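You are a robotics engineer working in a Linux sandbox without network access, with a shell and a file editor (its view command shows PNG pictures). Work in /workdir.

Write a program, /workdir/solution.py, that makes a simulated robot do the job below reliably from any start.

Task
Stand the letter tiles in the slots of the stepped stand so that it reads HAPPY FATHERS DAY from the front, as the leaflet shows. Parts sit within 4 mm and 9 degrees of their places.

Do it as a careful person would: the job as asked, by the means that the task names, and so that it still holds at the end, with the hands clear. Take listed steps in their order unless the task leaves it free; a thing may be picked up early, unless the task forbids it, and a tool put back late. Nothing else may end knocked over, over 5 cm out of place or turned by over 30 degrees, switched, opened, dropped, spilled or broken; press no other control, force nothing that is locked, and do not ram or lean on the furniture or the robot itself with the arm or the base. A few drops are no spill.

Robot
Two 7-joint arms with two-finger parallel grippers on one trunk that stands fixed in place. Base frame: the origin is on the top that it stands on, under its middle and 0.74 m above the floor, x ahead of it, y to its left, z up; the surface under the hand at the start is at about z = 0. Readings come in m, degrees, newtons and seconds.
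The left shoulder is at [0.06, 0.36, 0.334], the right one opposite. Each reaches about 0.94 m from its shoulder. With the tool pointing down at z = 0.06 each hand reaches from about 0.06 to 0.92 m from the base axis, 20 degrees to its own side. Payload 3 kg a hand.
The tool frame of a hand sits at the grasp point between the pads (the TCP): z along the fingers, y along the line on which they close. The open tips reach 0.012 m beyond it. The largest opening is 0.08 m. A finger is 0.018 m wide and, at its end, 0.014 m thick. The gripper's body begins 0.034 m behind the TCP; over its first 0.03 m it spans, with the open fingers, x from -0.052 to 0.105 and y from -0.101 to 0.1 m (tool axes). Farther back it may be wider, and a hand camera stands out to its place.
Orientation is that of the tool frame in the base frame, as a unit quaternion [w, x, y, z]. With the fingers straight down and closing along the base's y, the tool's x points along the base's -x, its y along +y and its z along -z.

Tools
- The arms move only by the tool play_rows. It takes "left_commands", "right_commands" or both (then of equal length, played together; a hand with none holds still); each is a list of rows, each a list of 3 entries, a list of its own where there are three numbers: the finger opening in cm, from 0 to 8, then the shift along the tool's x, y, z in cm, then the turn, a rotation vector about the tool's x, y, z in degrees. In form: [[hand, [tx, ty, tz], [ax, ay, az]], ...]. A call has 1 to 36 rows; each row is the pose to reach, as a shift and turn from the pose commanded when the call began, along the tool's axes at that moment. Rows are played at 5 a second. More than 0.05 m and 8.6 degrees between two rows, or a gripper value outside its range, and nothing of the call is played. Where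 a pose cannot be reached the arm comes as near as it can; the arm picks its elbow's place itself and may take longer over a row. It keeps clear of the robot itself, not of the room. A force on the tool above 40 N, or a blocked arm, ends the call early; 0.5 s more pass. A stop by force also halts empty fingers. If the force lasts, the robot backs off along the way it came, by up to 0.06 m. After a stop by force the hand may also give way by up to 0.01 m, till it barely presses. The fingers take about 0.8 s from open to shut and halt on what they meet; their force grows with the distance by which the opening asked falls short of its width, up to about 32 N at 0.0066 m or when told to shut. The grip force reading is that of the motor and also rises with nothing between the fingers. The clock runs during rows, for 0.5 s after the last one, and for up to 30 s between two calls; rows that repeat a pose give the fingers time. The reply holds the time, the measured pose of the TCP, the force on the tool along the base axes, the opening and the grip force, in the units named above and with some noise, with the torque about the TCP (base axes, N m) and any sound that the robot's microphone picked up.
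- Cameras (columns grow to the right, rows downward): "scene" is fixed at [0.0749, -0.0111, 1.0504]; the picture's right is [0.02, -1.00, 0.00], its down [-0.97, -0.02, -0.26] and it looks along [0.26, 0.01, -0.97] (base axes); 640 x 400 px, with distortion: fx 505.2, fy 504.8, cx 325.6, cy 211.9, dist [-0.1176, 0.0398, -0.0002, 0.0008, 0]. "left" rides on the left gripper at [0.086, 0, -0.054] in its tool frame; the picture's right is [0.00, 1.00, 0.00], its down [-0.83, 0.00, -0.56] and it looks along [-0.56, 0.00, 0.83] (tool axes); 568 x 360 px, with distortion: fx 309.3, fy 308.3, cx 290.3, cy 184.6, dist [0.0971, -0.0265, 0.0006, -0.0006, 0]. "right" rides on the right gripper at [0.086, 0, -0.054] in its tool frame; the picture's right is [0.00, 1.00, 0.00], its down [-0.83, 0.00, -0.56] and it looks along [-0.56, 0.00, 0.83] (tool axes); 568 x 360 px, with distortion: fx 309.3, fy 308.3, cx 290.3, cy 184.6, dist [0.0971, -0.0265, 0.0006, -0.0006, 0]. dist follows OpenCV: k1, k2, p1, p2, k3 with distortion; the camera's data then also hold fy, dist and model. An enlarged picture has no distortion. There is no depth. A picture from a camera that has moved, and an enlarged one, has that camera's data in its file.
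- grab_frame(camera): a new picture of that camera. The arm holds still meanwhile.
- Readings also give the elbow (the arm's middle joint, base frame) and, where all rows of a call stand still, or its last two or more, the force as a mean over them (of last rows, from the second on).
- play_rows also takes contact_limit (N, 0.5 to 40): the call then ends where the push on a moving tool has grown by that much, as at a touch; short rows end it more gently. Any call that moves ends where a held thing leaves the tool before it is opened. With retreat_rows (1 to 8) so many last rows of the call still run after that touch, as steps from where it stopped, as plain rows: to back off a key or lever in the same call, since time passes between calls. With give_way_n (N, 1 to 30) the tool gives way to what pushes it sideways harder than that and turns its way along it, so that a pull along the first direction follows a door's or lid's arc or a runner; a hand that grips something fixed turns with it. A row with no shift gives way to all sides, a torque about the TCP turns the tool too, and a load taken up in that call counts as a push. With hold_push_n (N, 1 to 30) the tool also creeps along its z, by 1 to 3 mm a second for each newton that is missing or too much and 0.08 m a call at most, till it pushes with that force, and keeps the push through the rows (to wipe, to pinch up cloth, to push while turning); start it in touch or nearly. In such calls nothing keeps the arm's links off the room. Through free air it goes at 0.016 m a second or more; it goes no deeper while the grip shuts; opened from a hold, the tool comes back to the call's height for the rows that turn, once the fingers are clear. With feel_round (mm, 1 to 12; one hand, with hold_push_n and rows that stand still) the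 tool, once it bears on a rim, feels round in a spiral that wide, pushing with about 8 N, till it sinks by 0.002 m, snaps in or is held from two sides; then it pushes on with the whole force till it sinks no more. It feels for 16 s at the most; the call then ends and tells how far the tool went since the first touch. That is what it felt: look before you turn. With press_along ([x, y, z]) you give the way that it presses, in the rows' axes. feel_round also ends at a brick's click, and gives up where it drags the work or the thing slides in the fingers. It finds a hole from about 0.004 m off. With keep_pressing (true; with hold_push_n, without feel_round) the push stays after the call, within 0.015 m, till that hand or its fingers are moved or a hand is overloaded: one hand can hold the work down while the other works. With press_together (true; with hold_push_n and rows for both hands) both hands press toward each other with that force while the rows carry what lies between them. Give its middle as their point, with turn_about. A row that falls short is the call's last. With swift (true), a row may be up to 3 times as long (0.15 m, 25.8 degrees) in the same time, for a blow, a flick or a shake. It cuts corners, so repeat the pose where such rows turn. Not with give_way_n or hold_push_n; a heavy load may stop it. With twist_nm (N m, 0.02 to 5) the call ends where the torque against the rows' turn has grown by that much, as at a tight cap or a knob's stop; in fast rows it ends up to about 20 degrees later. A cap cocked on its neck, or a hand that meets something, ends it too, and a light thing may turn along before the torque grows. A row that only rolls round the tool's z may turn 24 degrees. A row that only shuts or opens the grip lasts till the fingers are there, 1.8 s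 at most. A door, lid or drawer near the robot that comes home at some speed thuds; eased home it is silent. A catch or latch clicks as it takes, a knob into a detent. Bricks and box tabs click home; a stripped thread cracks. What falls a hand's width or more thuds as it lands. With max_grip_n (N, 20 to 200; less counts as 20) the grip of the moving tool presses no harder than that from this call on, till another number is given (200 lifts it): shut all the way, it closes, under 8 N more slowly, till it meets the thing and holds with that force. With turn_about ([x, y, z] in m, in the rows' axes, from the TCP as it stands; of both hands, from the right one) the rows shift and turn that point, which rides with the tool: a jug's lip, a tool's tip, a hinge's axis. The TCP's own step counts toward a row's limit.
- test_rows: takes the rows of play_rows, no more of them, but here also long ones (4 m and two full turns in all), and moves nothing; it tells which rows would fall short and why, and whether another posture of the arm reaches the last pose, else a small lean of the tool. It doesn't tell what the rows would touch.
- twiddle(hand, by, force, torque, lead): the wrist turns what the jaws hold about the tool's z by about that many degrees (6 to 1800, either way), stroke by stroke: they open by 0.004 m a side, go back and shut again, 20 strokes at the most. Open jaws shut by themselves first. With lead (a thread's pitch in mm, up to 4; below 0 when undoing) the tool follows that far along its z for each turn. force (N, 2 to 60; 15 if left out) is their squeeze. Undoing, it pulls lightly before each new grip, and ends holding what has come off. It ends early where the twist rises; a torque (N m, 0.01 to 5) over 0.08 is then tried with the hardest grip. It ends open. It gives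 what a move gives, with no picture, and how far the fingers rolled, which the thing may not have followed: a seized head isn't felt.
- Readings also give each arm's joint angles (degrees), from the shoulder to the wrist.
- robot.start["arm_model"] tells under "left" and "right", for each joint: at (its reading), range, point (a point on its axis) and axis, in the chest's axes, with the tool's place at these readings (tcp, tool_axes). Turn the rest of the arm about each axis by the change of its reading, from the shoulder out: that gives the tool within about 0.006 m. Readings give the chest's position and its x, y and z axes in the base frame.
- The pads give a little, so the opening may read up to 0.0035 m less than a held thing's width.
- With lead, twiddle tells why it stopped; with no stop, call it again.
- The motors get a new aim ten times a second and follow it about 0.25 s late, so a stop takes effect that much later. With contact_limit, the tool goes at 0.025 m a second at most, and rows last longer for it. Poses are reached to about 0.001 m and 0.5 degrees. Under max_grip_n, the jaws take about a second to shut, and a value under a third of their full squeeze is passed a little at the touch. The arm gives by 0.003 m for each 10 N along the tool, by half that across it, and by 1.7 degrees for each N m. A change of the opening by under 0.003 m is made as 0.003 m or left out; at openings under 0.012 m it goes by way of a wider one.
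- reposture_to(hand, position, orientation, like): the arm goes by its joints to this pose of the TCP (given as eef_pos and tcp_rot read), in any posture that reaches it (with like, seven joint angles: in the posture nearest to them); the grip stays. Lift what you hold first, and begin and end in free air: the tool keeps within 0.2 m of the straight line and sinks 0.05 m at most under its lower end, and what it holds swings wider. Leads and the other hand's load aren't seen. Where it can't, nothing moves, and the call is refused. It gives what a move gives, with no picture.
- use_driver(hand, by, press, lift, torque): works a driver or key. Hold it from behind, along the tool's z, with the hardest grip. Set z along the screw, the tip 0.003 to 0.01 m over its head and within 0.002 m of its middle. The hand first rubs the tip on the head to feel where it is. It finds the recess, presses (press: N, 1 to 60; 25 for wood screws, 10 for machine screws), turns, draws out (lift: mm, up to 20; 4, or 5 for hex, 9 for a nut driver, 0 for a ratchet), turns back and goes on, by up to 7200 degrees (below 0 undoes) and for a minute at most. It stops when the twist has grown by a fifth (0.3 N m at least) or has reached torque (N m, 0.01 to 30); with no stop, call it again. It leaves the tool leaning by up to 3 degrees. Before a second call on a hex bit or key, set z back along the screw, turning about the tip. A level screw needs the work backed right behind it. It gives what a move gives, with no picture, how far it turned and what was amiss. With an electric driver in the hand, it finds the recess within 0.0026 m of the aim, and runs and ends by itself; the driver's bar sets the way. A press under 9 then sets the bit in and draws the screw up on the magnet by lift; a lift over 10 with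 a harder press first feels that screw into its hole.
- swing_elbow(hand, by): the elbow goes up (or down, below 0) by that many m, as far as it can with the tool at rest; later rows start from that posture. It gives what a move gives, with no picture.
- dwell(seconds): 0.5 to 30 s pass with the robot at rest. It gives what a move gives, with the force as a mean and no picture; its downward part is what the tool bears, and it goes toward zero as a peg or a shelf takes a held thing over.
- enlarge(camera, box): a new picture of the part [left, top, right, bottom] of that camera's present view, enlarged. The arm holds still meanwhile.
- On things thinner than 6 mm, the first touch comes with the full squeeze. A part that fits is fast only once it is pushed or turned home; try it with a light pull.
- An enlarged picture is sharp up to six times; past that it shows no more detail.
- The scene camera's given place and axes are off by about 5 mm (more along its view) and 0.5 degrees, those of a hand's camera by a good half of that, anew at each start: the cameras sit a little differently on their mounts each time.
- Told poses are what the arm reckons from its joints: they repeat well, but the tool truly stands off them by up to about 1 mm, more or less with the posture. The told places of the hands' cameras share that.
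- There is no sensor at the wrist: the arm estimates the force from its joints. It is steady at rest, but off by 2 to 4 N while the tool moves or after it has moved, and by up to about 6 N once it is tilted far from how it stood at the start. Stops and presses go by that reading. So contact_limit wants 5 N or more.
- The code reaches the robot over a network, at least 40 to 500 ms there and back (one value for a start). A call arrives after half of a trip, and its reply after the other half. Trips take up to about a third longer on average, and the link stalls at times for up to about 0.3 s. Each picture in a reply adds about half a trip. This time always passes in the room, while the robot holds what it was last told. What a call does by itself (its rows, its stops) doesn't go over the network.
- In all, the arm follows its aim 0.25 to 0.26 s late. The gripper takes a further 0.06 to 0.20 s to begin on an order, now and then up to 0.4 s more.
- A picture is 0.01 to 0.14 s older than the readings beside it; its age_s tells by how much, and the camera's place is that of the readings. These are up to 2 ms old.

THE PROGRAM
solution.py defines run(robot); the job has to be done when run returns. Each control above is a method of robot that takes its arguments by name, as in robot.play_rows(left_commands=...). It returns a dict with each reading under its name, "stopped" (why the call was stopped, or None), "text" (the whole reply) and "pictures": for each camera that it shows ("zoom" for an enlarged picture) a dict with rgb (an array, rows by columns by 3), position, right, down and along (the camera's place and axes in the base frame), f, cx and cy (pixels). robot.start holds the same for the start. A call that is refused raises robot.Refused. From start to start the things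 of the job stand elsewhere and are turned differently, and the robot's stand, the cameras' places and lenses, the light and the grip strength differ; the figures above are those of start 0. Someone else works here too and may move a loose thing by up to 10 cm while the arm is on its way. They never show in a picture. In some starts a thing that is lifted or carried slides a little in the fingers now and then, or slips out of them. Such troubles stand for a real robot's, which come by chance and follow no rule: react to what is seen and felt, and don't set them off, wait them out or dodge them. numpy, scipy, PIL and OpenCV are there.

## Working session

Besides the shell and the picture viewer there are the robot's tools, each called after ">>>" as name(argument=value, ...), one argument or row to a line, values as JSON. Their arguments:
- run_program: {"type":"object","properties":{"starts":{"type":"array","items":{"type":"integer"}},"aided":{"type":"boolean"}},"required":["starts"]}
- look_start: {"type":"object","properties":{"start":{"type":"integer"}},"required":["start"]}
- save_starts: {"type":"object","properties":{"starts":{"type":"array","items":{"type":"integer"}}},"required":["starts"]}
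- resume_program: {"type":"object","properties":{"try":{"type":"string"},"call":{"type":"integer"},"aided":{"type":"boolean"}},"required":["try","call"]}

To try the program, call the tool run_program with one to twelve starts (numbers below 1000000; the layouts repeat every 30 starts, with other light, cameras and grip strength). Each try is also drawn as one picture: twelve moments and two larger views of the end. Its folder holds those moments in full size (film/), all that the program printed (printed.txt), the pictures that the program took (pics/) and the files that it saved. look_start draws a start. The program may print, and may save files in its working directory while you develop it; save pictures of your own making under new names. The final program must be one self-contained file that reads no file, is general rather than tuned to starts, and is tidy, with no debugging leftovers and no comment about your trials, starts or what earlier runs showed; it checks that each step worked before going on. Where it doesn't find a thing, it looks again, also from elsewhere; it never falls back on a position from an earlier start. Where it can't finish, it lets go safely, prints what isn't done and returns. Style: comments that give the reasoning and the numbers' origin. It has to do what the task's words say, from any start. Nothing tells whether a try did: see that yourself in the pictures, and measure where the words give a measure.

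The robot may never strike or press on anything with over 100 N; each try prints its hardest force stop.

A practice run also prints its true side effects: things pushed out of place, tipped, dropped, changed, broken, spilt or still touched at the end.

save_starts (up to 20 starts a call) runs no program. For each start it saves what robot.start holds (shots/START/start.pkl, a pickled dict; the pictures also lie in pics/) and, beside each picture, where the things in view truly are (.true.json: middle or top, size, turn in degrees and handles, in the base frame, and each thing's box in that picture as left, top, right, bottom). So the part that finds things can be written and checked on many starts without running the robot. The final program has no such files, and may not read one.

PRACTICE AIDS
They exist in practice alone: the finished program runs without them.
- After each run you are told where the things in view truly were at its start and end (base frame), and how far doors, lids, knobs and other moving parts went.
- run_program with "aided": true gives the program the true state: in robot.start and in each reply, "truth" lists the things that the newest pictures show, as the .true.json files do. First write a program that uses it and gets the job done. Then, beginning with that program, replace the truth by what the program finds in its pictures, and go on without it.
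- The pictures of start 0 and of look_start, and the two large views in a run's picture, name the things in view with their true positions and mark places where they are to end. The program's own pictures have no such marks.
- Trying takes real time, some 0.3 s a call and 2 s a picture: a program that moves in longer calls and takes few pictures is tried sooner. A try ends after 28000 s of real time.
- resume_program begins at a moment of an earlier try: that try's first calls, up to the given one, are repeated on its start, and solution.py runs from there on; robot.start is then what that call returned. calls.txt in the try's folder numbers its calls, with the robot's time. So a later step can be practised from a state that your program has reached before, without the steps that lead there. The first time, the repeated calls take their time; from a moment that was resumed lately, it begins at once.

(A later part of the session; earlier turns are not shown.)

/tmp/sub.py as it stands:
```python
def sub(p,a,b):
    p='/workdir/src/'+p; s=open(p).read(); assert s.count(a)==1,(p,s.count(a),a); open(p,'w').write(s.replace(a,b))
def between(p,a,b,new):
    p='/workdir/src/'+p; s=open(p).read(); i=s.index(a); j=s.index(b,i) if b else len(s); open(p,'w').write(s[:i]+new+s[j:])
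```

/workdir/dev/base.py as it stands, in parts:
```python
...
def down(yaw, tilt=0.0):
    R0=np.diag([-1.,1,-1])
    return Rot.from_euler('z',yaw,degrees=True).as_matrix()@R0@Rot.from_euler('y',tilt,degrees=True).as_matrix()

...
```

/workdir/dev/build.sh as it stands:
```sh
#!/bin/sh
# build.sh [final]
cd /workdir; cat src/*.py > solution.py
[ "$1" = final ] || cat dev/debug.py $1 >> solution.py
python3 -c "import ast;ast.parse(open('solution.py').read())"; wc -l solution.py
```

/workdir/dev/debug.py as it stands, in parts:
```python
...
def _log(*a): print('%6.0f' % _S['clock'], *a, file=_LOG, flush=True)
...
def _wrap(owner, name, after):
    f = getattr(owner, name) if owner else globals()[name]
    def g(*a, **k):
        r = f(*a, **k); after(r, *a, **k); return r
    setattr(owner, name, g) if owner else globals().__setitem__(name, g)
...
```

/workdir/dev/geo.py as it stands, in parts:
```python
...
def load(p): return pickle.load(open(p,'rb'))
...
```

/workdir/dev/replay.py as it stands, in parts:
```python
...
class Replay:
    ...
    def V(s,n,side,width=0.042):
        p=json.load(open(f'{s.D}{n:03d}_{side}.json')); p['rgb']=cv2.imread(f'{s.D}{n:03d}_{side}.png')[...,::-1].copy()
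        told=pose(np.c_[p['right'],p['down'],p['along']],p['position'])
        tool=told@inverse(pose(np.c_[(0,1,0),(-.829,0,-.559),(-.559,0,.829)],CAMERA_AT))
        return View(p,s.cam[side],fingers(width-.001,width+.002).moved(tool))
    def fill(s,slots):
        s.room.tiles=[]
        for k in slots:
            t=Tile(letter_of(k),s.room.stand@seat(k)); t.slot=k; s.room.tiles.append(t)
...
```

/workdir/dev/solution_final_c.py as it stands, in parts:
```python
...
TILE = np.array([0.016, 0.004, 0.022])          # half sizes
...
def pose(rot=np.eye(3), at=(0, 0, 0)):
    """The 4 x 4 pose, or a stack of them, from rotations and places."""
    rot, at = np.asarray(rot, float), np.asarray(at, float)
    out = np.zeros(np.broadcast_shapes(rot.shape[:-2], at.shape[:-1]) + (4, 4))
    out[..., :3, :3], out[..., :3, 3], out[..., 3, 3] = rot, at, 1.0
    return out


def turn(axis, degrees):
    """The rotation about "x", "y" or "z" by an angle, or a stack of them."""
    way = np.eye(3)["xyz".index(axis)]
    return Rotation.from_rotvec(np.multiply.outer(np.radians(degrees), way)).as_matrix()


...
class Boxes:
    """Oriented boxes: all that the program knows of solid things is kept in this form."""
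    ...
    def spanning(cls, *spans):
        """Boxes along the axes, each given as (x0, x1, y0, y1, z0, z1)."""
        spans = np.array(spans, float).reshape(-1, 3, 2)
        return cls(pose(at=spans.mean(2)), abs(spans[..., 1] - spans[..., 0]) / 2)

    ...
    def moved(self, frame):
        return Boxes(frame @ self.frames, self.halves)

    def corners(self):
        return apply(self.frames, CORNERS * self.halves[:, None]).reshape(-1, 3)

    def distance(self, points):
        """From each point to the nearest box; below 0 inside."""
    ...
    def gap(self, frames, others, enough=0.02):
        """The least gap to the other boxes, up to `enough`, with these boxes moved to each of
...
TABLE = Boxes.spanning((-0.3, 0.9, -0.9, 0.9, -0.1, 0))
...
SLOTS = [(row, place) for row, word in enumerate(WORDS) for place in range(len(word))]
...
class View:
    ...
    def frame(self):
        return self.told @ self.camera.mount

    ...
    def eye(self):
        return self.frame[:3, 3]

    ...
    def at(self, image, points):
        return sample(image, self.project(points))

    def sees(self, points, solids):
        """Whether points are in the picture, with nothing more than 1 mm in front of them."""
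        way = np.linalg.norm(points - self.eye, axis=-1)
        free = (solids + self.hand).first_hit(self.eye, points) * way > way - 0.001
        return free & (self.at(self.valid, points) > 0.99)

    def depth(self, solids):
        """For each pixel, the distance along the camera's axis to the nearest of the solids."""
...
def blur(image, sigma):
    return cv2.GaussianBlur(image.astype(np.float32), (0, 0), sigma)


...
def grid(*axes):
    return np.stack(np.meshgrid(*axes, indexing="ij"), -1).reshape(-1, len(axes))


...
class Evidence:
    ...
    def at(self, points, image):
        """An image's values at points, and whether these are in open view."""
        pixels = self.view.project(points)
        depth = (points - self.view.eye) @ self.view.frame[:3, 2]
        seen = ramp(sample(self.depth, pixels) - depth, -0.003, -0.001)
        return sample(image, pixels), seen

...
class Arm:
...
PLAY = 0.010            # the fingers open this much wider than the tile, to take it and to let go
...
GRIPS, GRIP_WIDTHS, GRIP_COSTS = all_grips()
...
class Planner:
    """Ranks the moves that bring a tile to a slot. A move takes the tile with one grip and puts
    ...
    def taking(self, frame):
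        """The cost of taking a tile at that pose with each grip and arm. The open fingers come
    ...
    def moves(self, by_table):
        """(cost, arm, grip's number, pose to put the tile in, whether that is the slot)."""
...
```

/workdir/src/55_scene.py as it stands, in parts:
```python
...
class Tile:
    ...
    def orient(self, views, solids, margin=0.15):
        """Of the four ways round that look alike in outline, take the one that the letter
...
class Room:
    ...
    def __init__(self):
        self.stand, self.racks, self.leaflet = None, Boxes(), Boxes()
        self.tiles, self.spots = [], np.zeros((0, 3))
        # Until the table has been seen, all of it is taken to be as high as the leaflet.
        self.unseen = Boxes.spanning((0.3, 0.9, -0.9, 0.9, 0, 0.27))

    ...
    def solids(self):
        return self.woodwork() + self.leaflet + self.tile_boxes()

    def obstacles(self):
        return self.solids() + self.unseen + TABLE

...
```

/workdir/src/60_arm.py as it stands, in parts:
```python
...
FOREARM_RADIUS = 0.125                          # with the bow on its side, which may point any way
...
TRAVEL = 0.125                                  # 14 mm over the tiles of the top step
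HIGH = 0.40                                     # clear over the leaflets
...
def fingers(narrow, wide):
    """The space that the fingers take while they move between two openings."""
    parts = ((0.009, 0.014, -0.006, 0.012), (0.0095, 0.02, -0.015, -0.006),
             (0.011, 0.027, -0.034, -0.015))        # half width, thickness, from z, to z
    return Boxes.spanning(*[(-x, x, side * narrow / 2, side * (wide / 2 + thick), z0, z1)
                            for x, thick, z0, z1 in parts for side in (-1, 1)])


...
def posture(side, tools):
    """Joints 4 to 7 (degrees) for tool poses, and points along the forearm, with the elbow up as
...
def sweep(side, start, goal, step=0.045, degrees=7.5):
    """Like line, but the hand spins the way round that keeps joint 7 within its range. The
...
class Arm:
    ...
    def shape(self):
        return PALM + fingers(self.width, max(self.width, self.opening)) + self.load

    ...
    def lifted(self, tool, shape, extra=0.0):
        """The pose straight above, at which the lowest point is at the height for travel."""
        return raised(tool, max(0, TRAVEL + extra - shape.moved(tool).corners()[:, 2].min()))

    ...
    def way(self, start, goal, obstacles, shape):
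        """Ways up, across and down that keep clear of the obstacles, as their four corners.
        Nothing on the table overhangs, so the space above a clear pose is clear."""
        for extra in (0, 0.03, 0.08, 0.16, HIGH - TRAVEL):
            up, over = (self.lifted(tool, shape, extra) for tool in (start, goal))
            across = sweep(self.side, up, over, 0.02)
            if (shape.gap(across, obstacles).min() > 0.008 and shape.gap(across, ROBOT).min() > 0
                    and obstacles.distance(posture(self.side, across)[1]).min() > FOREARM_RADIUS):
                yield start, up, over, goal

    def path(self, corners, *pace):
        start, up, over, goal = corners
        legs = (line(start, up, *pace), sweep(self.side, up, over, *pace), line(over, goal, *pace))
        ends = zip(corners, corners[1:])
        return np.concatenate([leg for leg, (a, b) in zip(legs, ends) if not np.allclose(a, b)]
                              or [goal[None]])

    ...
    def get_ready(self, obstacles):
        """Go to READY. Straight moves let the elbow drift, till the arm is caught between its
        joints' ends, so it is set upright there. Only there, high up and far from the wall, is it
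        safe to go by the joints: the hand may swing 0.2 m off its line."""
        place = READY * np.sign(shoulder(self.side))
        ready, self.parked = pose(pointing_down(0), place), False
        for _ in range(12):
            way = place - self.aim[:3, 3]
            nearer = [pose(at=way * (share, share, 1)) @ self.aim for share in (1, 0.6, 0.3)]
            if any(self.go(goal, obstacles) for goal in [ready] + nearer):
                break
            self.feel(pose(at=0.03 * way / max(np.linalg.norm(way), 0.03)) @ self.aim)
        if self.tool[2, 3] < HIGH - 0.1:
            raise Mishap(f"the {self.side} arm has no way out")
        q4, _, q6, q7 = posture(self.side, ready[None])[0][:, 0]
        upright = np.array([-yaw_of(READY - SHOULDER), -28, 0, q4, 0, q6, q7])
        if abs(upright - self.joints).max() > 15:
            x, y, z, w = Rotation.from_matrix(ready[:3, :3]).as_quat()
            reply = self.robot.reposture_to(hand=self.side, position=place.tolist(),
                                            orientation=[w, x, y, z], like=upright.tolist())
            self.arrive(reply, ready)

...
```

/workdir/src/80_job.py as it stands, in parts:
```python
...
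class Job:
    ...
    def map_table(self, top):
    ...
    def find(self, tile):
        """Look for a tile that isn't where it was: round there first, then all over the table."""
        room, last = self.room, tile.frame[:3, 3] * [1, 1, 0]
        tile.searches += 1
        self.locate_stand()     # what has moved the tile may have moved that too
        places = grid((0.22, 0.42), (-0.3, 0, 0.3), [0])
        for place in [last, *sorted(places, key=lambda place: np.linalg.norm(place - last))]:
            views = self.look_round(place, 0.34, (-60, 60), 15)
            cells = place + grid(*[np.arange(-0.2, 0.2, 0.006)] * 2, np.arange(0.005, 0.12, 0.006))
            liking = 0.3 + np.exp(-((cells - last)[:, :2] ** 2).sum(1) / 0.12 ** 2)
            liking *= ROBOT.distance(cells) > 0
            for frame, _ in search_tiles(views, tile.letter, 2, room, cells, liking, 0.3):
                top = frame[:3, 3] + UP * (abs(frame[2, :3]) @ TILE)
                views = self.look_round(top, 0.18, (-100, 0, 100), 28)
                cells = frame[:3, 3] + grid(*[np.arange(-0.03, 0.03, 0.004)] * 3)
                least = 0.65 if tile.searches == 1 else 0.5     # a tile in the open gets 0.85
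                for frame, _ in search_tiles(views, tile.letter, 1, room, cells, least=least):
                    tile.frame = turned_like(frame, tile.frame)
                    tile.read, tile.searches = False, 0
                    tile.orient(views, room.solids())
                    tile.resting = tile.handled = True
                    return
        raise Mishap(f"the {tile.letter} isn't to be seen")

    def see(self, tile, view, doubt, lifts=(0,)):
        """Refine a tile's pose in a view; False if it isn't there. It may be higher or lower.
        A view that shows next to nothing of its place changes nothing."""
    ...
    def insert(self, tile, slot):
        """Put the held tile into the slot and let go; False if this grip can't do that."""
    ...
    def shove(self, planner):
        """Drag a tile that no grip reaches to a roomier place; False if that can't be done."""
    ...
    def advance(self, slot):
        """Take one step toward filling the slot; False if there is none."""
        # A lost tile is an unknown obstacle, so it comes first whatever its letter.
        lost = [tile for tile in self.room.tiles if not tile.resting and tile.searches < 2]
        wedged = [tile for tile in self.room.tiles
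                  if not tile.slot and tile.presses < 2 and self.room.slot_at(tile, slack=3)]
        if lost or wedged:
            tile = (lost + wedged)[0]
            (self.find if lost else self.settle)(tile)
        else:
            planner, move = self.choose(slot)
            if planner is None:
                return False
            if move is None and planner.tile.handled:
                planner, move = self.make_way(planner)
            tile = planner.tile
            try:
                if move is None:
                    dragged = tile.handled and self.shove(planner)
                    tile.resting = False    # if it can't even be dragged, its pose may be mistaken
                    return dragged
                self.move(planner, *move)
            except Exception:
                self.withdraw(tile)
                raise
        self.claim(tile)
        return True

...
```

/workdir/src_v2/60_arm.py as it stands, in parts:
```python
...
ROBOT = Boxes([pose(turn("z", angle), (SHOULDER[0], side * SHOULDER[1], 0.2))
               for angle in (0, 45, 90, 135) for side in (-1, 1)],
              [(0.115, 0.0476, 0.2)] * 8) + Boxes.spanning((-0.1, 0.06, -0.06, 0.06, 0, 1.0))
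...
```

View /tmp/c.png

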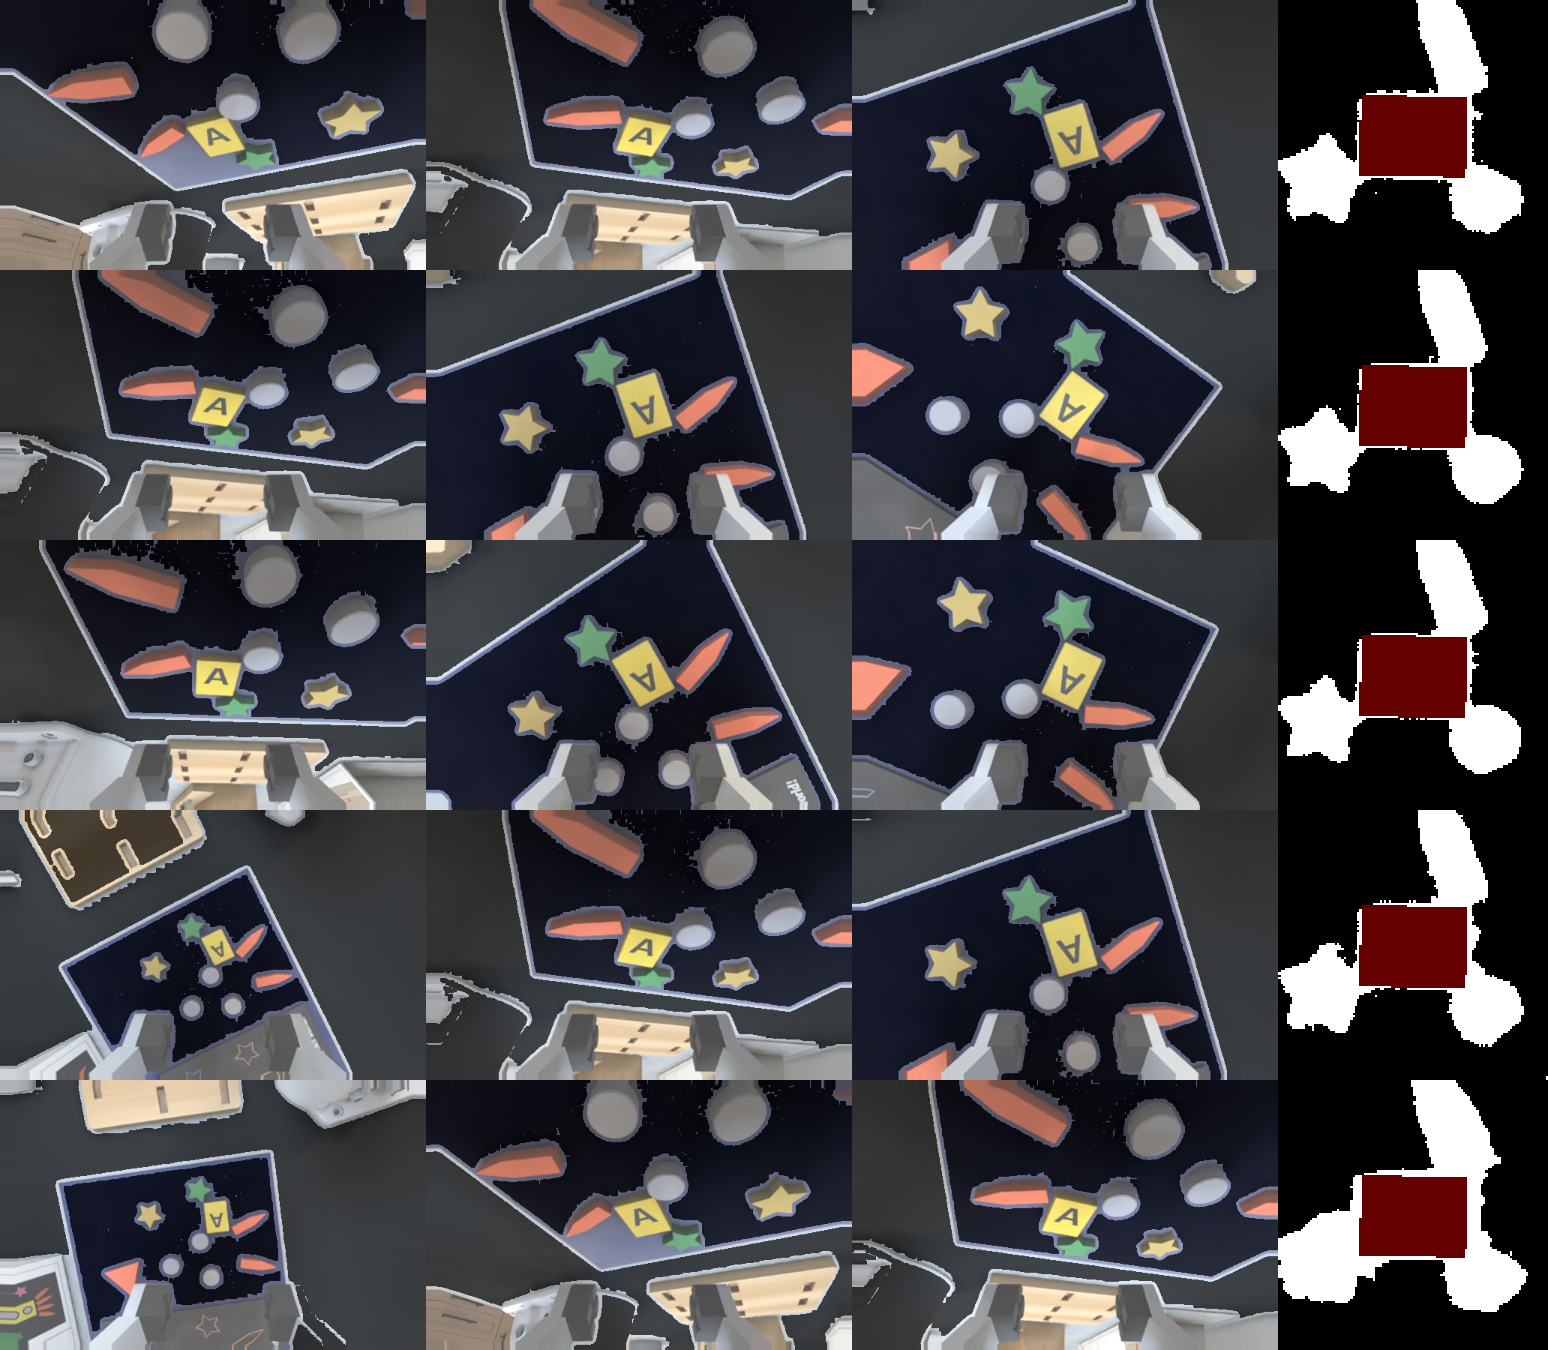

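```bash
cd /workdir && cat > /tmp/e1.py <<'EOF'
import sys; sys.path.insert(0,'/tmp')
from sub import *
open('src/40_room.py','a').write('''

def ground(view):
    """The large smooth areas of a picture. An edge shows 4 pixels to either side of itself."""
    rough = abs(view.tones - blur(view.tones, 2.5)).max(2)
    rough = np.uint8(rough > max(0.035, 3.5 * np.median(rough)))        # well over the grain
    smooth = 1 - cv2.morphologyEx(rough, cv2.MORPH_CLOSE, np.ones((5, 5)))
    _, labels, stats, _ = cv2.connectedComponentsWithStats(smooth, connectivity=4)
    large = (labels > 0) & (stats[labels, cv2.CC_STAT_AREA] > 8000)     # 5 cm square from close by
    return cv2.dilate(large * 1.0, cv2.getStructuringElement(cv2.MORPH_ELLIPSE, (9, 9)))


def find_clutter(views, middle, known):
    """Small strange things within 6 cm of a point, as strips of 3 mm: the places, a tile's
    thickness up, through which no view sees the ground. Their height is taken to be 15 mm."""
    xs, ys = middle[:2, None] + np.arange(-0.06, 0.06, 0.003)
    cells = grid(xs[1:] - 0.0015, ys[1:] - 0.0015, [0.009])
    seen = np.array([view.sees(cells, known) for view in views])
    bare = np.array([view.at(ground(view), cells) > 0.5 for view in views])
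    taken = (seen.any(0) & ~(seen & bare).any(0)).reshape(len(xs) - 1, -1)
    rows, ends = np.nonzero(np.diff(taken, prepend=False, append=False))
    return Boxes.spanning(*[(xs[row], xs[row + 1], ys[first], ys[last], 0, 0.015)
                            for row, first, last in zip(rows[::2], ends[::2], ends[1::2])])
''')
sub('src/55_scene.py','''        self.tiles, self.spots = [], np.zeros((0, 3))
''','''        self.tiles, self.spots = [], np.zeros((0, 3))
        self.clutter = Boxes()      # strange things round a tile that has rolled far
''')
sub('src/55_scene.py','''return self.solids() + self.unseen + TABLE''','''return self.solids() + self.clutter + self.unseen + TABLE''')
sub('src/80_job.py','''                    tile.resting = tile.handled = True
                    return
''','''                    tile.resting = tile.handled = True
                    # Beyond the racks lie the things of other jobs.
                    if np.ptp(np.sign(room.racks.corners()[:, 1] - frame[1, 3])) == 0:
                        room.clutter = find_clutter(views, frame[:3, 3], room.solids() + ROBOT)
                    return
''')
sub('src/80_job.py','''                    dragged = tile.handled and self.shove(planner)
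                    tile.resting = False    # if it can't even be dragged, its pose may be mistaken
                    return dragged
''','''                    # If it can't even be dragged, the clutter or else its pose may be mistaken.
                    dragged = tile.handled and self.shove(planner)
                    tile.resting &= len(self.room.clutter.frames) > 0
                    self.room.clutter = Boxes()
                    return dragged
''')
sub('src/60_arm.py','''        Nothing on the table overhangs, so the space above a clear pose is clear."""
        for extra in (0, 0.03, 0.08, 0.16, HIGH - TRAVEL):
            up, over = (self.lifted(tool, shape, extra) for tool in (start, goal))
            across = sweep(self.side, up, over, 0.02)
            if (shape.gap(across, obstacles).min() > 0.008 and shape.gap(across, ROBOT).min() > 0
                    and obstacles.distance(posture(self.side, across)[1]).min() > FOREARM_RADIUS):
                yield start, up, over, goal
''','''        Nothing on the table overhangs, so the space above a clear pose is clear. Ways that fold
        the arm tightly as they pass the shoulder come last: there the elbow may swing down."""
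        cramped = []
        for extra in (0, 0.03, 0.08, 0.16, HIGH - TRAVEL):
            up, over = (self.lifted(tool, shape, extra) for tool in (start, goal))
            across = sweep(self.side, up, over, 0.02)
            (q4, *_), forearm = posture(self.side, across)
            if (shape.gap(across, obstacles).min() > 0.008 and shape.gap(across, ROBOT).min() > 0
                    and obstacles.distance(forearm).min() > FOREARM_RADIUS):
                if q4.max() > max(q4[0], q4[-1], 162) + 2:
                    cramped.append((start, up, over, goal))
                else:
                    yield start, up, over, goal
        yield from cramped[::-1]
''')
sub('src/60_arm.py','for share in (1, 0.6, 0.3)]','for share in (1, 0.6, 0.3, 0)]')
EOF
python3 /tmp/e1.py && sh dev/build.sh final && awk 'length>100' src/*.py
cat > dev/t_clutter3.py <<'EOF'
import sys; sys.path.insert(0,'/workdir/dev')
from replay import *
import pickle,time
keep,stand,cams=pickle.load(open('/tmp/k.pkl','rb'))
r=Replay('035_start233',(9,17,24,28,31),(50,54,57,61,65)); room=r.room
j=Job.__new__(Job); j.room=room; j.look=lambda *a,**k: r.V(13,'right',.08); j.map_table(r.V(9,'right',.08))
r.fill([s for s in SLOTS if s!=(2,1)])
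t=Tile('A',np.eye(4)); t.handled=True; room.tiles.append(t)
out=[]
keep[(493,499,502)]=keep[(548,557,566)]
for tri,f in keep.items():
    vs=[r.V(n,*(('left',.054) if n>510 else ('right',.018))) for n in tri]
    t.frame=f; t.read=False; t.orient(vs,room.solids())
    room.clutter=find_clutter(vs,f[:3,3],room.solids()+ROBOT)
    st=np.arange(-.06,.06,.0005); cells=f[:3,3]*[1,1,0]+grid(st,st,[.009])
    m=(room.clutter.distance(cells)<=0).reshape(240,240)*255; k=(Boxes(f,TILE).distance(cells)<0).reshape(240,240)*128
    t0=time.time(); p=Planner(room,t,(2,1)); mv=p.moves(False); tk=p.taking(t.frame)
    print(tri,len(room.clutter.frames),t.read,np.isfinite(tk).sum(0),tk.min(0),[(round(m[0],2),m[1],m[2]) for m in mv[:3]],time.time()-t0)
    im=np.dstack([m,m,np.maximum(m,k)]).astype(np.uint8)
    if np.isfinite(tk).any():
        g=np.unravel_index(tk.argmin(),tk.shape)[0] if not mv else mv[0][2]; w=GRIP_WIDTHS[g]
        im[(fingers(w,w+PLAY).moved(t.frame@GRIPS[g]).distance(cells)<0).reshape(240,240),1]=160
    out.append(im)
cv2.imwrite('/tmp/c.png',np.hstack(out))
EOF
python3 dev/t_clutter3.py
```

```text
0.9921834288692027 [241.9  50.3   0. ]
1.0 [241.9  50.6   0. ]Traceback (most recent call last):
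  File "/tmp/e1.py", line 27, in <module>
    sub('src/55_scene.py','''        self.tiles, self.spots = [], np.zeros((0, 3))
    ~~~^^^^^^^^^^^^^^^^^^^^^^^^^^^^^^^^^^^^^^^^^^^^^^^^^^^^^^^^^^^^^^^^^^^^^^^^^^^
    ''','''        self.tiles, self.spots = [], np.zeros((0, 3))
    ^^^^^^^^^^^^^^^^^^^^^^^^^^^^^^^^^^^^^^^^^^^^^^^^^^^^^^^^^^^^
            self.clutter = Boxes()      # strange things round a tile that has rolled far
            ^^^^^^^^^^^^^^^^^^^^^^^^^^^^^^^^^^^^^^^^^^^^^^^^^^^^^^^^^^^^^^^^^^^^^^^^^^^^^
    ''')
    ^^^^
  File "/tmp/sub.py", line 2, in sub
    p='/workdir/src/'+p; s=open(p).read(); assert s.count(a)==1,(p,s.count(a),a); open(p,'w').write(s.replace(a,b))
                           ~~~~^^^
FileNotFoundError: [Errno 2] No such file or directory: '/workdir/src/src/55_scene.py'
Traceback (most recent call last):
  File "/workdir/dev/t_clutter3.py", line 14, in <module>
    room.clutter=find_clutter(vs,f[:3,3],room.solids()+ROBOT)
                 ^^^^^^^^^^^^
NameError: name 'find_clutter' is not defined
```

```bash
cd /workdir && python3 - <<'EOF'
s=open('/tmp/e1.py').read()
a=s.index("open('src/40_room.py'"); b=s.index("sub('src/55_scene.py'")
s=(s[:a]+s[b:]).replace("sub('src/","sub('")
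open('/tmp/e1.py','w').write(s)
EOF
python3 /tmp/e1.py && sh dev/build.sh final && awk 'length>100' src/*.py; grep -c "def ground" solution.py; python3 dev/t_clutter3.py
```

```text
1996 solution.py
1
0.9921834288692027 [241.9  50.3   0. ]
1.0 [241.9  50.6   0. ]
(548, 557, 566) 47 True [0 0] [inf inf] [] 0.3184375762939453
(610, 619, 626) 52 True [0 0] [inf inf] [] 0.34459996223449707
(676, 684, 695) 45 True [0 0] [inf inf] [] 0.32984495162963867
(733, 743, 751) 56 True [0 0] [inf inf] [] 0.35578179359436035
(854, 861, 870) 42 True [0 0] [inf inf] [] 0.3145790100097656
(493, 499, 502) 50 True [0 0] [inf inf] [] 0.35498547554016113
```

View /tmp/c.png

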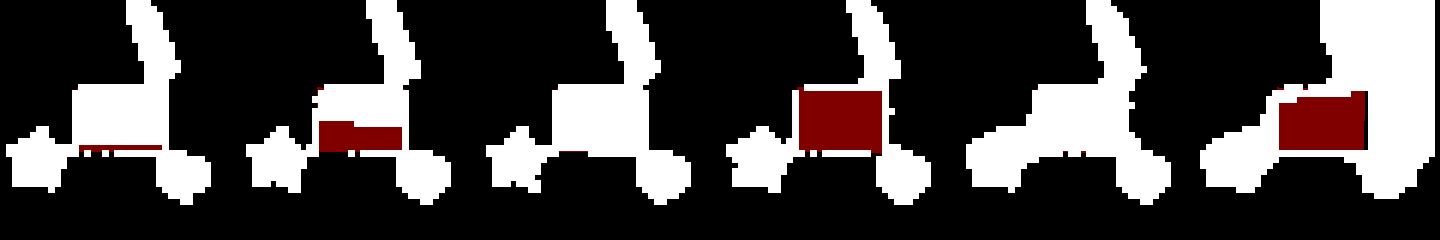

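```bash
cd /workdir && cat > /tmp/e2.py <<'EOF'
import sys; sys.path.insert(0,'/tmp')
from sub import *
sub('40_room.py','''def find_clutter(views, middle, known):
    """Small strange things within 6 cm of a point, as strips of 3 mm: the places, a tile's
    thickness up, through which no view sees the ground. Their height is taken to be 15 mm."""
    xs, ys = middle[:2, None] + np.arange(-0.06, 0.06, 0.003)
    cells = grid(xs[1:] - 0.0015, ys[1:] - 0.0015, [0.009])
    seen = np.array([view.sees(cells, known) for view in views])
''','''def find_clutter(views, tile, known):
    """Small strange things within 6 cm of a tile's pose, as strips of 3 mm: the places, 9 mm up,
    through which no view sees the ground. Their height is taken to be 15 mm."""
    xs, ys = tile[:2, 3:] + np.arange(-0.06, 0.06, 0.003)
    cells = grid(xs[1:] - 0.0015, ys[1:] - 0.0015, [0.009])
    seen = np.array([view.sees(cells, known + Boxes(tile, TILE + 0.003)) for view in views])
''')
sub('80_job.py','find_clutter(views, frame[:3, 3], ','find_clutter(views, frame, ')
EOF
python3 /tmp/e2.py && sh dev/build.sh final && sed -i 's/find_clutter(vs,f\[:3,3\]/find_clutter(vs,f/' dev/t_clutter3.py && python3 dev/t_clutter3.py
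```

```text
1996 solution.py
0.9921834288692027 [241.9  50.3   0. ]
1.0 [241.9  50.6   0. ]
(548, 557, 566) 45 True [10  0] [2.5 inf] [] 0.34064698219299316
(610, 619, 626) 46 True [10  0] [2.5 inf] [] 0.33625054359436035
(676, 684, 695) 46 True [5 0] [2.8 inf] [] 0.3424215316772461
(733, 743, 751) 44 True [4 0] [2.7 inf] [] 0.3388943672180176
(854, 861, 870) 47 True [2 0] [3.2 inf] [] 0.33530664443969727
(493, 499, 502) 49 True [0 0] [inf inf] [] 0.3558363914489746
```

View /tmp/c.png

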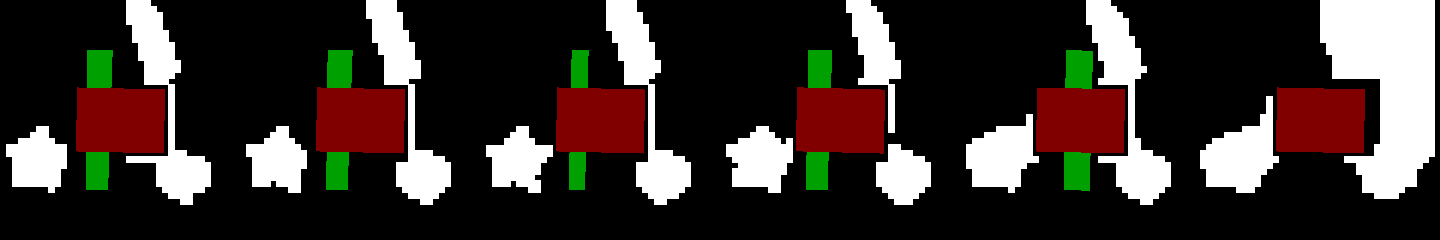

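```bash
cd /workdir && cat > /tmp/e3.py <<'EOF'
import sys; sys.path.insert(0,'/tmp')
from sub import *
sub('40_room.py','''    seen = np.array([view.sees(cells, known + Boxes(tile, TILE + 0.003)) for view in views])
    bare = np.array([view.at(ground(view), cells) > 0.5 for view in views])
''','''    known += Boxes(tile, TILE + 0.002)
    maps = [np.dstack([view.valid * np.isinf(view.depth(known + view.hand)), ground(view)])
            for view in views]
    seen, bare = np.stack([view.at(image, cells).T > 0.5 for view, image in zip(views, maps)], 1)
''')
EOF
python3 /tmp/e3.py && sh dev/build.sh final && python3 dev/t_clutter3.py
```

```text
1998 solution.py
0.9921834288692027 [241.9  50.3   0. ]
1.0 [241.9  50.6   0. ]
(548, 557, 566) 34 True [4 0] [2.7 inf] [] 0.3031489849090576
(610, 619, 626) 36 True [4 0] [2.6 inf] [] 0.31061887741088867
(676, 684, 695) 35 True [5 0] [2.8 inf] [] 0.2963712215423584
(733, 743, 751) 37 True [4 0] [2.7 inf] [] 0.30213284492492676
(854, 861, 870) 41 True [2 0] [3.2 inf] [] 0.3127858638763428
(493, 499, 502) 44 True [3 0] [2.8 inf] [] 0.32674598693847656
```

View /tmp/c.png

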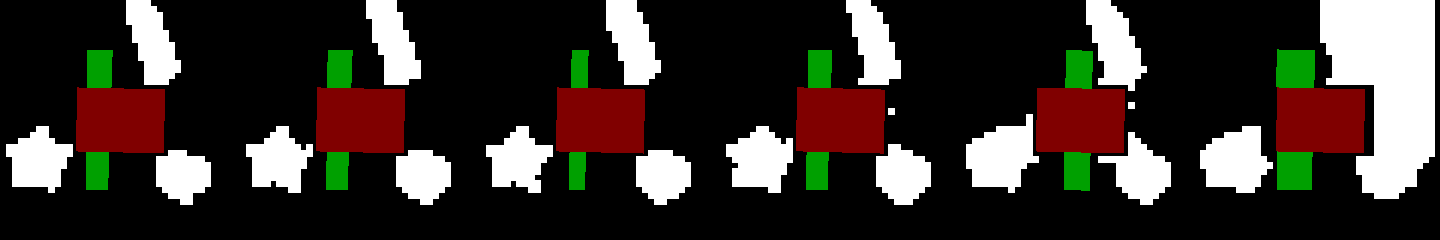

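```bash
cd /workdir && cat > dev/mk_resume3.py <<'EOF'
"""resume build from an unaided try: a lost tile"""
import sys,pickle,base64
sys.path.insert(0,'/workdir/dev')
from replay import *
def make(run,right,left,ahead,filled,letter,last,side):
    r=Replay(run,right,left); room=r.room
    j=Job.__new__(Job); j.room=room; j.look=lambda *a,**k: r.V(ahead,'right',.08); j.map_table(r.V(right[0],'right',.08))
    r.fill(filled)
    for t in room.tiles: t.read=t.handled=True
    t=Tile(letter,pose(turn('z',-90),last)); t.resting=False; t.handled=True; room.tiles.append(t)
    s=dict(stand=room.stand,racks=(room.racks.frames,room.racks.halves),leaflet=(room.leaflet.frames,room.leaflet.halves),spots=room.spots,unseen=(room.unseen.frames,room.unseen.halves),tiles=[{k:v for k,v in t.__dict__.items() if k!='grip_costs'} for t in room.tiles])
    cams={k:(c.mount,c.cast) for k,c in r.cam.items()}
    open('/workdir/dev/x_resume.py','w').write('''
import base64
def _survey(j):
    s, cams, side = _pk.loads(base64.b64decode(%r)); r = j.room
    r.stand = s['stand']; r.racks = Boxes(*s['racks']); r.leaflet = Boxes(*s['leaflet']); r.spots = s['spots']; r.unseen = Boxes(*s['unseen'])
    for t in s['tiles']:
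        k = Tile(t['letter'], t['frame']); k.__dict__.update(t); r.tiles.append(k)
    for a in j.arms:
        a.camera.mount, a.camera.cast = cams[a.side]; a.parked = a.side != side; a.opening = round(a.width, 3)
        if a.side == side: j.arm = a
Job.survey = _survey
''' % (base64.b64encode(pickle.dumps((s,cams,side))),))
make('035_start233',(9,17,24,28,31),(50,54,57,61,65),13,[s for s in SLOTS if s!=(2,1)],'A',*{'a':((.2,.392,.1),'right'),'b':((.235,.56,.006),'left')}[sys.argv[1]])
EOF
cat >> dev/debug.py <<'EOF'
_wrap(None, 'find_clutter', lambda r, *a: _log('CLUTTER', len(r.frames)))
_wrap(Arm, 'get_ready', lambda r, a, o: _log('  ready', a.side, a.joints))
_route = Arm.route
def _rt(a, start, goal, obstacles, shape, before=()):
    c = _route(a, start, goal, obstacles, shape, before)
    if c is not None:
        q = posture(a.side, sweep(a.side, c[1], c[2], 0.02))[0][0]
        low = [a.lifted(t, shape) for t in (start, goal)]; p = posture(a.side, sweep(a.side, *low, 0.02))[0][0]
        if p.max() > max(p[0], p[-1], 162) + 2: _log('  CRAMPED low %.0f %.0f %.0f -> %.0f extra %.2f' % (p[0], p.max(), p[-1], q.max(), min(c[1][2, 3] - low[0][2, 3], c[2][2, 3] - low[1][2, 3])), 'load' if len(a.load.frames) or len(before) else '')
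    return c
Arm.route = _rt
EOF
python3 dev/mk_resume3.py b && sh dev/build.sh dev/x_resume.py
```

```text
0.9921834288692027 [241.9  50.3   0. ]
1.0 [241.9  50.6   0. ]
2096 solution.py
```

>>> resume_program(
  try="035_start233",
  call=1110,
  aided=true,
)

```text
start 233: the program ran to its end; ended at 2843 s after 154 calls; force stops 0; side effects: none; picture: runs/037_start233/film.png
truly, at the start (base frame, m): letter stand middle [0.241, 0.05, 0.039], turned -104.0 degrees; letter tile middle [0.2, 0.268, 0.027], turned -90.0 degrees; letter tile middle [0.285, -0.251, 0.027], turned -90.0 degrees; letter tile middle [0.37, 0.361, 0.027], turned -90.0 degrees; letter tile middle [0.2, -0.22, 0.027], turned -90.0 degrees; letter tile middle [0.2, 0.33, 0.027], turned -90.0 degrees; letter tile middle [0.2, -0.158, 0.027], turned -90.0 degrees; letter tile middle [0.285, 0.268, 0.027], turned -90.0 degrees; letter tile middle [0.285, -0.189, 0.027], turned -90.0 degrees; letter tile middle [0.285, 0.33, 0.027], turned -90.0 degrees; letter tile middle [0.37, -0.189, 0.027], turned -90.0 degrees; letter tile middle [0.285, 0.392, 0.027], turned -90.0 degrees; letter tile middle [0.2, -0.282, 0.027], turned -90.0 degrees; letter tile middle [0.37, 0.299, 0.027], turned -90.0 degrees; letter tile middle [0.2, 0.392, 0.027], turned -90.0 degrees; letter tile middle [0.37, -0.251, 0.027], turned -90.0 degrees
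truly, at the end (base frame, m): letter stand middle [0.241, 0.05, 0.039], turned -104.0 degrees; letter tile middle [0.298, 0.118, 0.089], turned -105.0 degrees; letter tile middle [0.288, 0.079, 0.089], turned -104.0 degrees; letter tile middle [0.278, 0.04, 0.089], turned -104.0 degrees; letter tile middle [0.268, 0.001, 0.089], turned -104.0 degrees; letter tile middle [0.259, -0.037, 0.089], turned -104.0 degrees; letter tile middle [0.263, 0.167, 0.061], turned -104.0 degrees; letter tile middle [0.254, 0.129, 0.061], turned -104.0 degrees; letter tile middle [0.244, 0.09, 0.061], turned -104.0 degrees; letter tile middle [0.234, 0.052, 0.061], turned -104.0 degrees; letter tile middle [0.224, 0.013, 0.061], turned -104.0 degrees; letter tile middle [0.214, -0.026, 0.061], turned -105.0 degrees; letter tile middle [0.204, -0.065, 0.061], turned -104.0 degrees; letter tile middle [0.199, 0.102, 0.033], turned -104.0 degrees; letter tile middle [0.189, 0.063, 0.033], turned -104.0 degrees; letter tile middle [0.179, 0.024, 0.033], turned -104.0 degrees
The stand reads HAPPY FATHERS DAY
clock 2842 cpu 68 pics 18
```

```bash
cd /workdir && grep -v "^ *[0-9]* *match\|  stand v" runs/037_start233/log.txt | cut -c1-190 | head -90
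```

```text
     0   test: left hand would fall short: row 1, 2, 3 (row 1: the arm would meet the robot's body; short by 0.106 m and 21.0 degrees; another posture of the arm reaches the last pose)
     0   test: left hand would fall short: row 1, 2, 3 (row 1: the arm would meet the robot's body; short by 0.106 m and 21.0 degrees; another posture of the arm reaches the last pose)
     0   test: left hand would fall short: row 1, 2, 3 (row 1: the arm would meet the robot's body; short by 0.106 m and 21.0 degrees; another posture of the arm reaches the last pose)
     0   test: left hand would fall short: row 2, 3, 4 (row 2: the arm would meet the robot's body; short by 0.1 m and 20.0 degrees; another posture of the arm reaches the last pose)
     0   test: left hand would fall short: row 2, 3, 4, 5 (row 2: the arm would meet the robot's body; short by 0.043 m and 9.0 degrees; another posture of the arm reaches the last pose
     0   test: left hand would fall short: row 1, 2, 3 (row 1: the arm would meet the robot's body; short by 0.106 m and 0.0 degrees; another posture of the arm reaches the last pose)
     0   test: left hand would fall short: row 1, 2, 3 (row 1: the arm would meet the robot's body; short by 0.106 m and 0.0 degrees; another posture of the arm reaches the last pose)
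     0   test: left hand would fall short: row 1, 2, 3 (row 1: the arm would meet the robot's body; short by 0.106 m and 0.0 degrees; another posture of the arm reaches the last pose)
     0   test: left hand would fall short: row 2, 3, 4 (row 2: the arm would meet the robot's body; short by 0.099 m and 0.0 degrees; another posture of the arm reaches the last pose)
     0   test: left hand would fall short: row 2, 3, 4 (row 2: the arm would meet the robot's body; short by 0.05 m and 0.0 degrees; another posture of the arm reaches the last pose)
     0   test: left hand would fall short: row 1, 2 (row 1: the arm would meet the robot's body; short by 0.102 m and 0.0 degrees; another posture of the arm reaches the last pose)
     0   test: left hand would fall short: row 1, 2 (row 1: the arm would meet the robot's body; short by 0.102 m and 0.0 degrees; another posture of the arm reaches the last pose)
     0   test: left hand would fall short: row 1, 2 (row 1: the arm would meet the robot's body; short by 0.102 m and 0.0 degrees; another posture of the arm reaches the last pose)
     0   test: left hand would fall short: row 2, 3 (row 2: the arm would meet the robot's body; short by 0.087 m and 0.0 degrees; another posture of the arm reaches the last pose)
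     0   test: left hand would fall short: row 3, 4 (row 3: the arm would meet the robot's body; short by 0.079 m and 0.0 degrees; another posture of the arm reaches the last pose)
     0   test: left hand would fall short: row 1 (row 1: the arm would meet the robot's body; short by 0.123 m and 0.0 degrees; another posture of the arm reaches the last pose)
     0   test: left hand would fall short: row 1 (row 1: the arm would meet the robot's body; short by 0.123 m and 0.0 degrees; another posture of the arm reaches the last pose)
     0   test: left hand would fall short: row 1 (row 1: the arm would meet the robot's body; short by 0.123 m and 0.0 degrees; another posture of the arm reaches the last pose)
     0   test: left hand would fall short: row 2 (row 2: the arm would meet the robot's body; short by 0.1 m and 0.0 degrees; another posture of the arm reaches the last pose)
     0   test: left hand would fall short: row 3 (row 3: the arm would meet the robot's body; short by 0.012 m and 0.0 degrees; another posture of the arm reaches the last pose)
  2502   ready left [43.5, -30.5, 2.3, 138.6, 1.0, 72.0, 45.2]
  2517   ready left [41.4, -30.7, 3.8, 138.4, 2.3, 72.4, 43.8]
  2517   CRAMPED low 142 167 152 -> 163 extra 0.00 
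  2521 search A ['1.00 [235. 563.   4.]']
  2521   CRAMPED low 155 167 139 -> 163 extra 0.00 
  2537   ready left [42.5, -30.2, 3.1, 138.4, 1.6, 72.2, 44.7]
  2537   CRAMPED low 142 177 161 -> 155 extra 0.01 
  2550   CRAMPED low 163 177 139 -> 155 extra 0.01 
  2560   ready left [45.3, -30.7, 0.6, 138.8, 0.2, 71.8, 45.6]
  2560   CRAMPED low 142 176 162 -> 163 extra 0.00 
  2569   CRAMPED low 164 176 139 -> 163 extra 0.00 
  2575   ready left [43.9, -30.4, 1.9, 138.6, 1.0, 72.0, 45.0]
  2575   CRAMPED low 142 177 157 -> 155 extra 0.01 
  2587 search A ['0.97 [235. 563.   6.]']
  2587 CLUTTER 35
  2587 FOUND A [235. 563.   6.] z[ 0. 10.  0.] y[  0.   0. -10.] True err [ 0.  2. -0.] tilt 90/90
  2587   claim A None True
  2587   CRAMPED low 160 177 139 -> 155 extra 0.01 
  2612   ready left [43.7, -30.5, 2.1, 138.7, 1.0, 71.7, 45.3]
  2612   CRAMPED low 142 181 170 -> 156 extra 0.01 
  2612   CRAMPED low 142 181 170 -> 156 extra 0.01 
  2612   test: left hand would fall short: row 17 (row 17: the arm is stretched; short by 0.015 m and 3.0 degrees; another posture of the arm reaches the last pose)
  2612   CRAMPED low 172 184 70 -> 171 extra 0.16 load
  2612 CHOOSE (2, 1) A [235. 563.   6.] z[ 0. 10.  0.] y[  0.   0. -10.] read left x lean 20 front g27 [ 440. -217.    4.] z[ 5. -9.  0.] y[  0.  -0. -10.]
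  2612   CRAMPED low 142 181 170 -> 156 extra 0.01 
  2629   tile v7 0.96 [-0.3 -0.  -0.2] [-0.   0.2 -0. ]
  2642   test: left hand would fall short: row 9 (row 9: the arm is stretched; short by 0.016 m and 3.0 degrees; another posture of the arm reaches the last pose)
  2642   CRAMPED low 172 184 70 -> 171 extra 0.16 load
  2642   test: left hand would fall short: row 9 (row 9: the arm is stretched; short by 0.016 m and 3.0 degrees; another posture of the arm reaches the last pose)
  2642   CRAMPED low 172 184 70 -> 171 extra 0.16 load
  2665   tile v8 0.94 [-0.9  0.9 -0.4] [1.7 0.1 0. ]
  2670   release [0.4 0.1 0.9] [ 0.4  0.3 -0.3]
  2673   tile v9 1.00 [0.7 0.  0. ] [ 0.   0.4 -0. ]
  2673   claim A None True
  2695   ready left [44.3, -30.3, 1.6, 138.5, 0.7, 72.1, 45.5]
  2702   ready right [44.2, -30.3, 1.6, 138.4, 0.8, 72.2, 45.7]
  2702 CHOOSE (2, 1) A [ 439. -218.    4.] z[ 5. -9.  0.] y[  0.  -0. -10.] read right x lean 30 blind g101 [ 440. -217.   22.] z[ 0.  0. 10.] y[ 0. 10.  0.]
  2715   tile v10 1.00 [ 1.2  0.  -0.5] [ 0.  -0.2  0. ]
  2748   tile v11 0.95 [0.5 1.1 0.3] [ 0.3 -0.1 -0.2]
  2754   STOP changed by as much as was asked; the com None
  2754   play ended [ 0.2 -0.4 -0.1] [ 0.1  0.  -0.2] [-0.2, -1.7, -0.1] [52.3, 42.5, -50.1, 143.3, 99.0, 89.3, 11.6]
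  2754   release [-0.4  0.  -0.3] [ 0.  -0.1  0.2]
  2757   tile v12 1.00 [-0.2 -0.2  0. ] [0.  0.  0.2]
  2757   claim A None True
  2778   ready right [52.8, -30.8, -5.7, 138.7, -3.3, 71.8, 49.1]
  2778 CHOOSE (2, 1) A [ 440. -217.   22.] z[ 0.  0. 10.] y[-0. 10.  0.] read right x lean 10 front g312 slot
  2787   tile v13 0.93 [-0.6 -0.6  0. ] [ 0.   0.  -0.2]
  2804   tile v14 1.00 [-0.4 -0.9 -0.5] [-0.3  0.1 -0.1]
  2817   tile v15 1.00 [-0.4  0.   1. ] [ 0.   0.  -0.1]
  2820   STOP changed by as much as was asked; the com None
  2820   play ended [ 0.1  0.2 -2. ] [0.1 0.2 0.3] [-1.5, 0.6, -1.3] [74.9, 15.6, -1.7, 145.6, 28.8, 21.9, 60.8]
  2822   STOP changed by as much as was asked; the com None
  2822   play ended [ 0.1  0.1 -1.9] [-0.  0. -0.] [-1.2, 1.3, -1.9] [75.0, 15.5, -1.7, 145.8, 28.6, 21.5, 60.6]
  2822   release [-0.1  0.2  8.4] [-0.  0.  0.]
  2825   tile v16 1.00 [0.3 0.5 0.8] [ 2.2 -0.1  0.2]
  2825   claim A (2, 1) True
  2828   tile v17 1.00 [-0.5  0.1  0.5] [2.7 0.5 0.2]
  2828   tile v17 0.95 [0.2 0.1 0.7] [ 2.6 -0.5 -0.5]
  2828   tile v17 0.75 [ 0.   0.  -0.4] [-0.3  0.   0.1]
  2828   tile v17 0.97 [0.3 0.3 0.9] [1.5 0.6 0.2]
  2828   tile v17 1.00 [-0.4  0.3  1.4] [2.4 0.1 0.1]
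  2828   tile v17 1.00 [0.3 0.4 1.3] [ 3.  -0.5 -0.7]
  2828   tile v17 0.97 [-0.4  0.3  0.7] [ 1.5 -0.7 -0.2]
  2828   tile v17 1.00 [-0.5  0.4  1.3] [ 2.1 -0.7 -0.3]
  2828   tile v17 0.97 [-0.3  0.2  1.2] [ 1.5 -1.   0. ]
  2832   tile v18 1.00 [ 0.4  0.1 -0.1] [1.  0.5 0.4]
  2832   tile v18 0.97 [0.2 0.1 0.9] [ 2.5 -0.6 -0.7]
  2832   tile v18 0.98 [0.2 0.2 0.4] [1.9 0.6 0.4]
  2832   tile v18 1.00 [0.6 0.3 0.8] [ 3.  -0.2 -0.8]
  2832   tile v18 0.97 [0.1 0.1 0.2] [ 1.2 -0.4  0.2]
```

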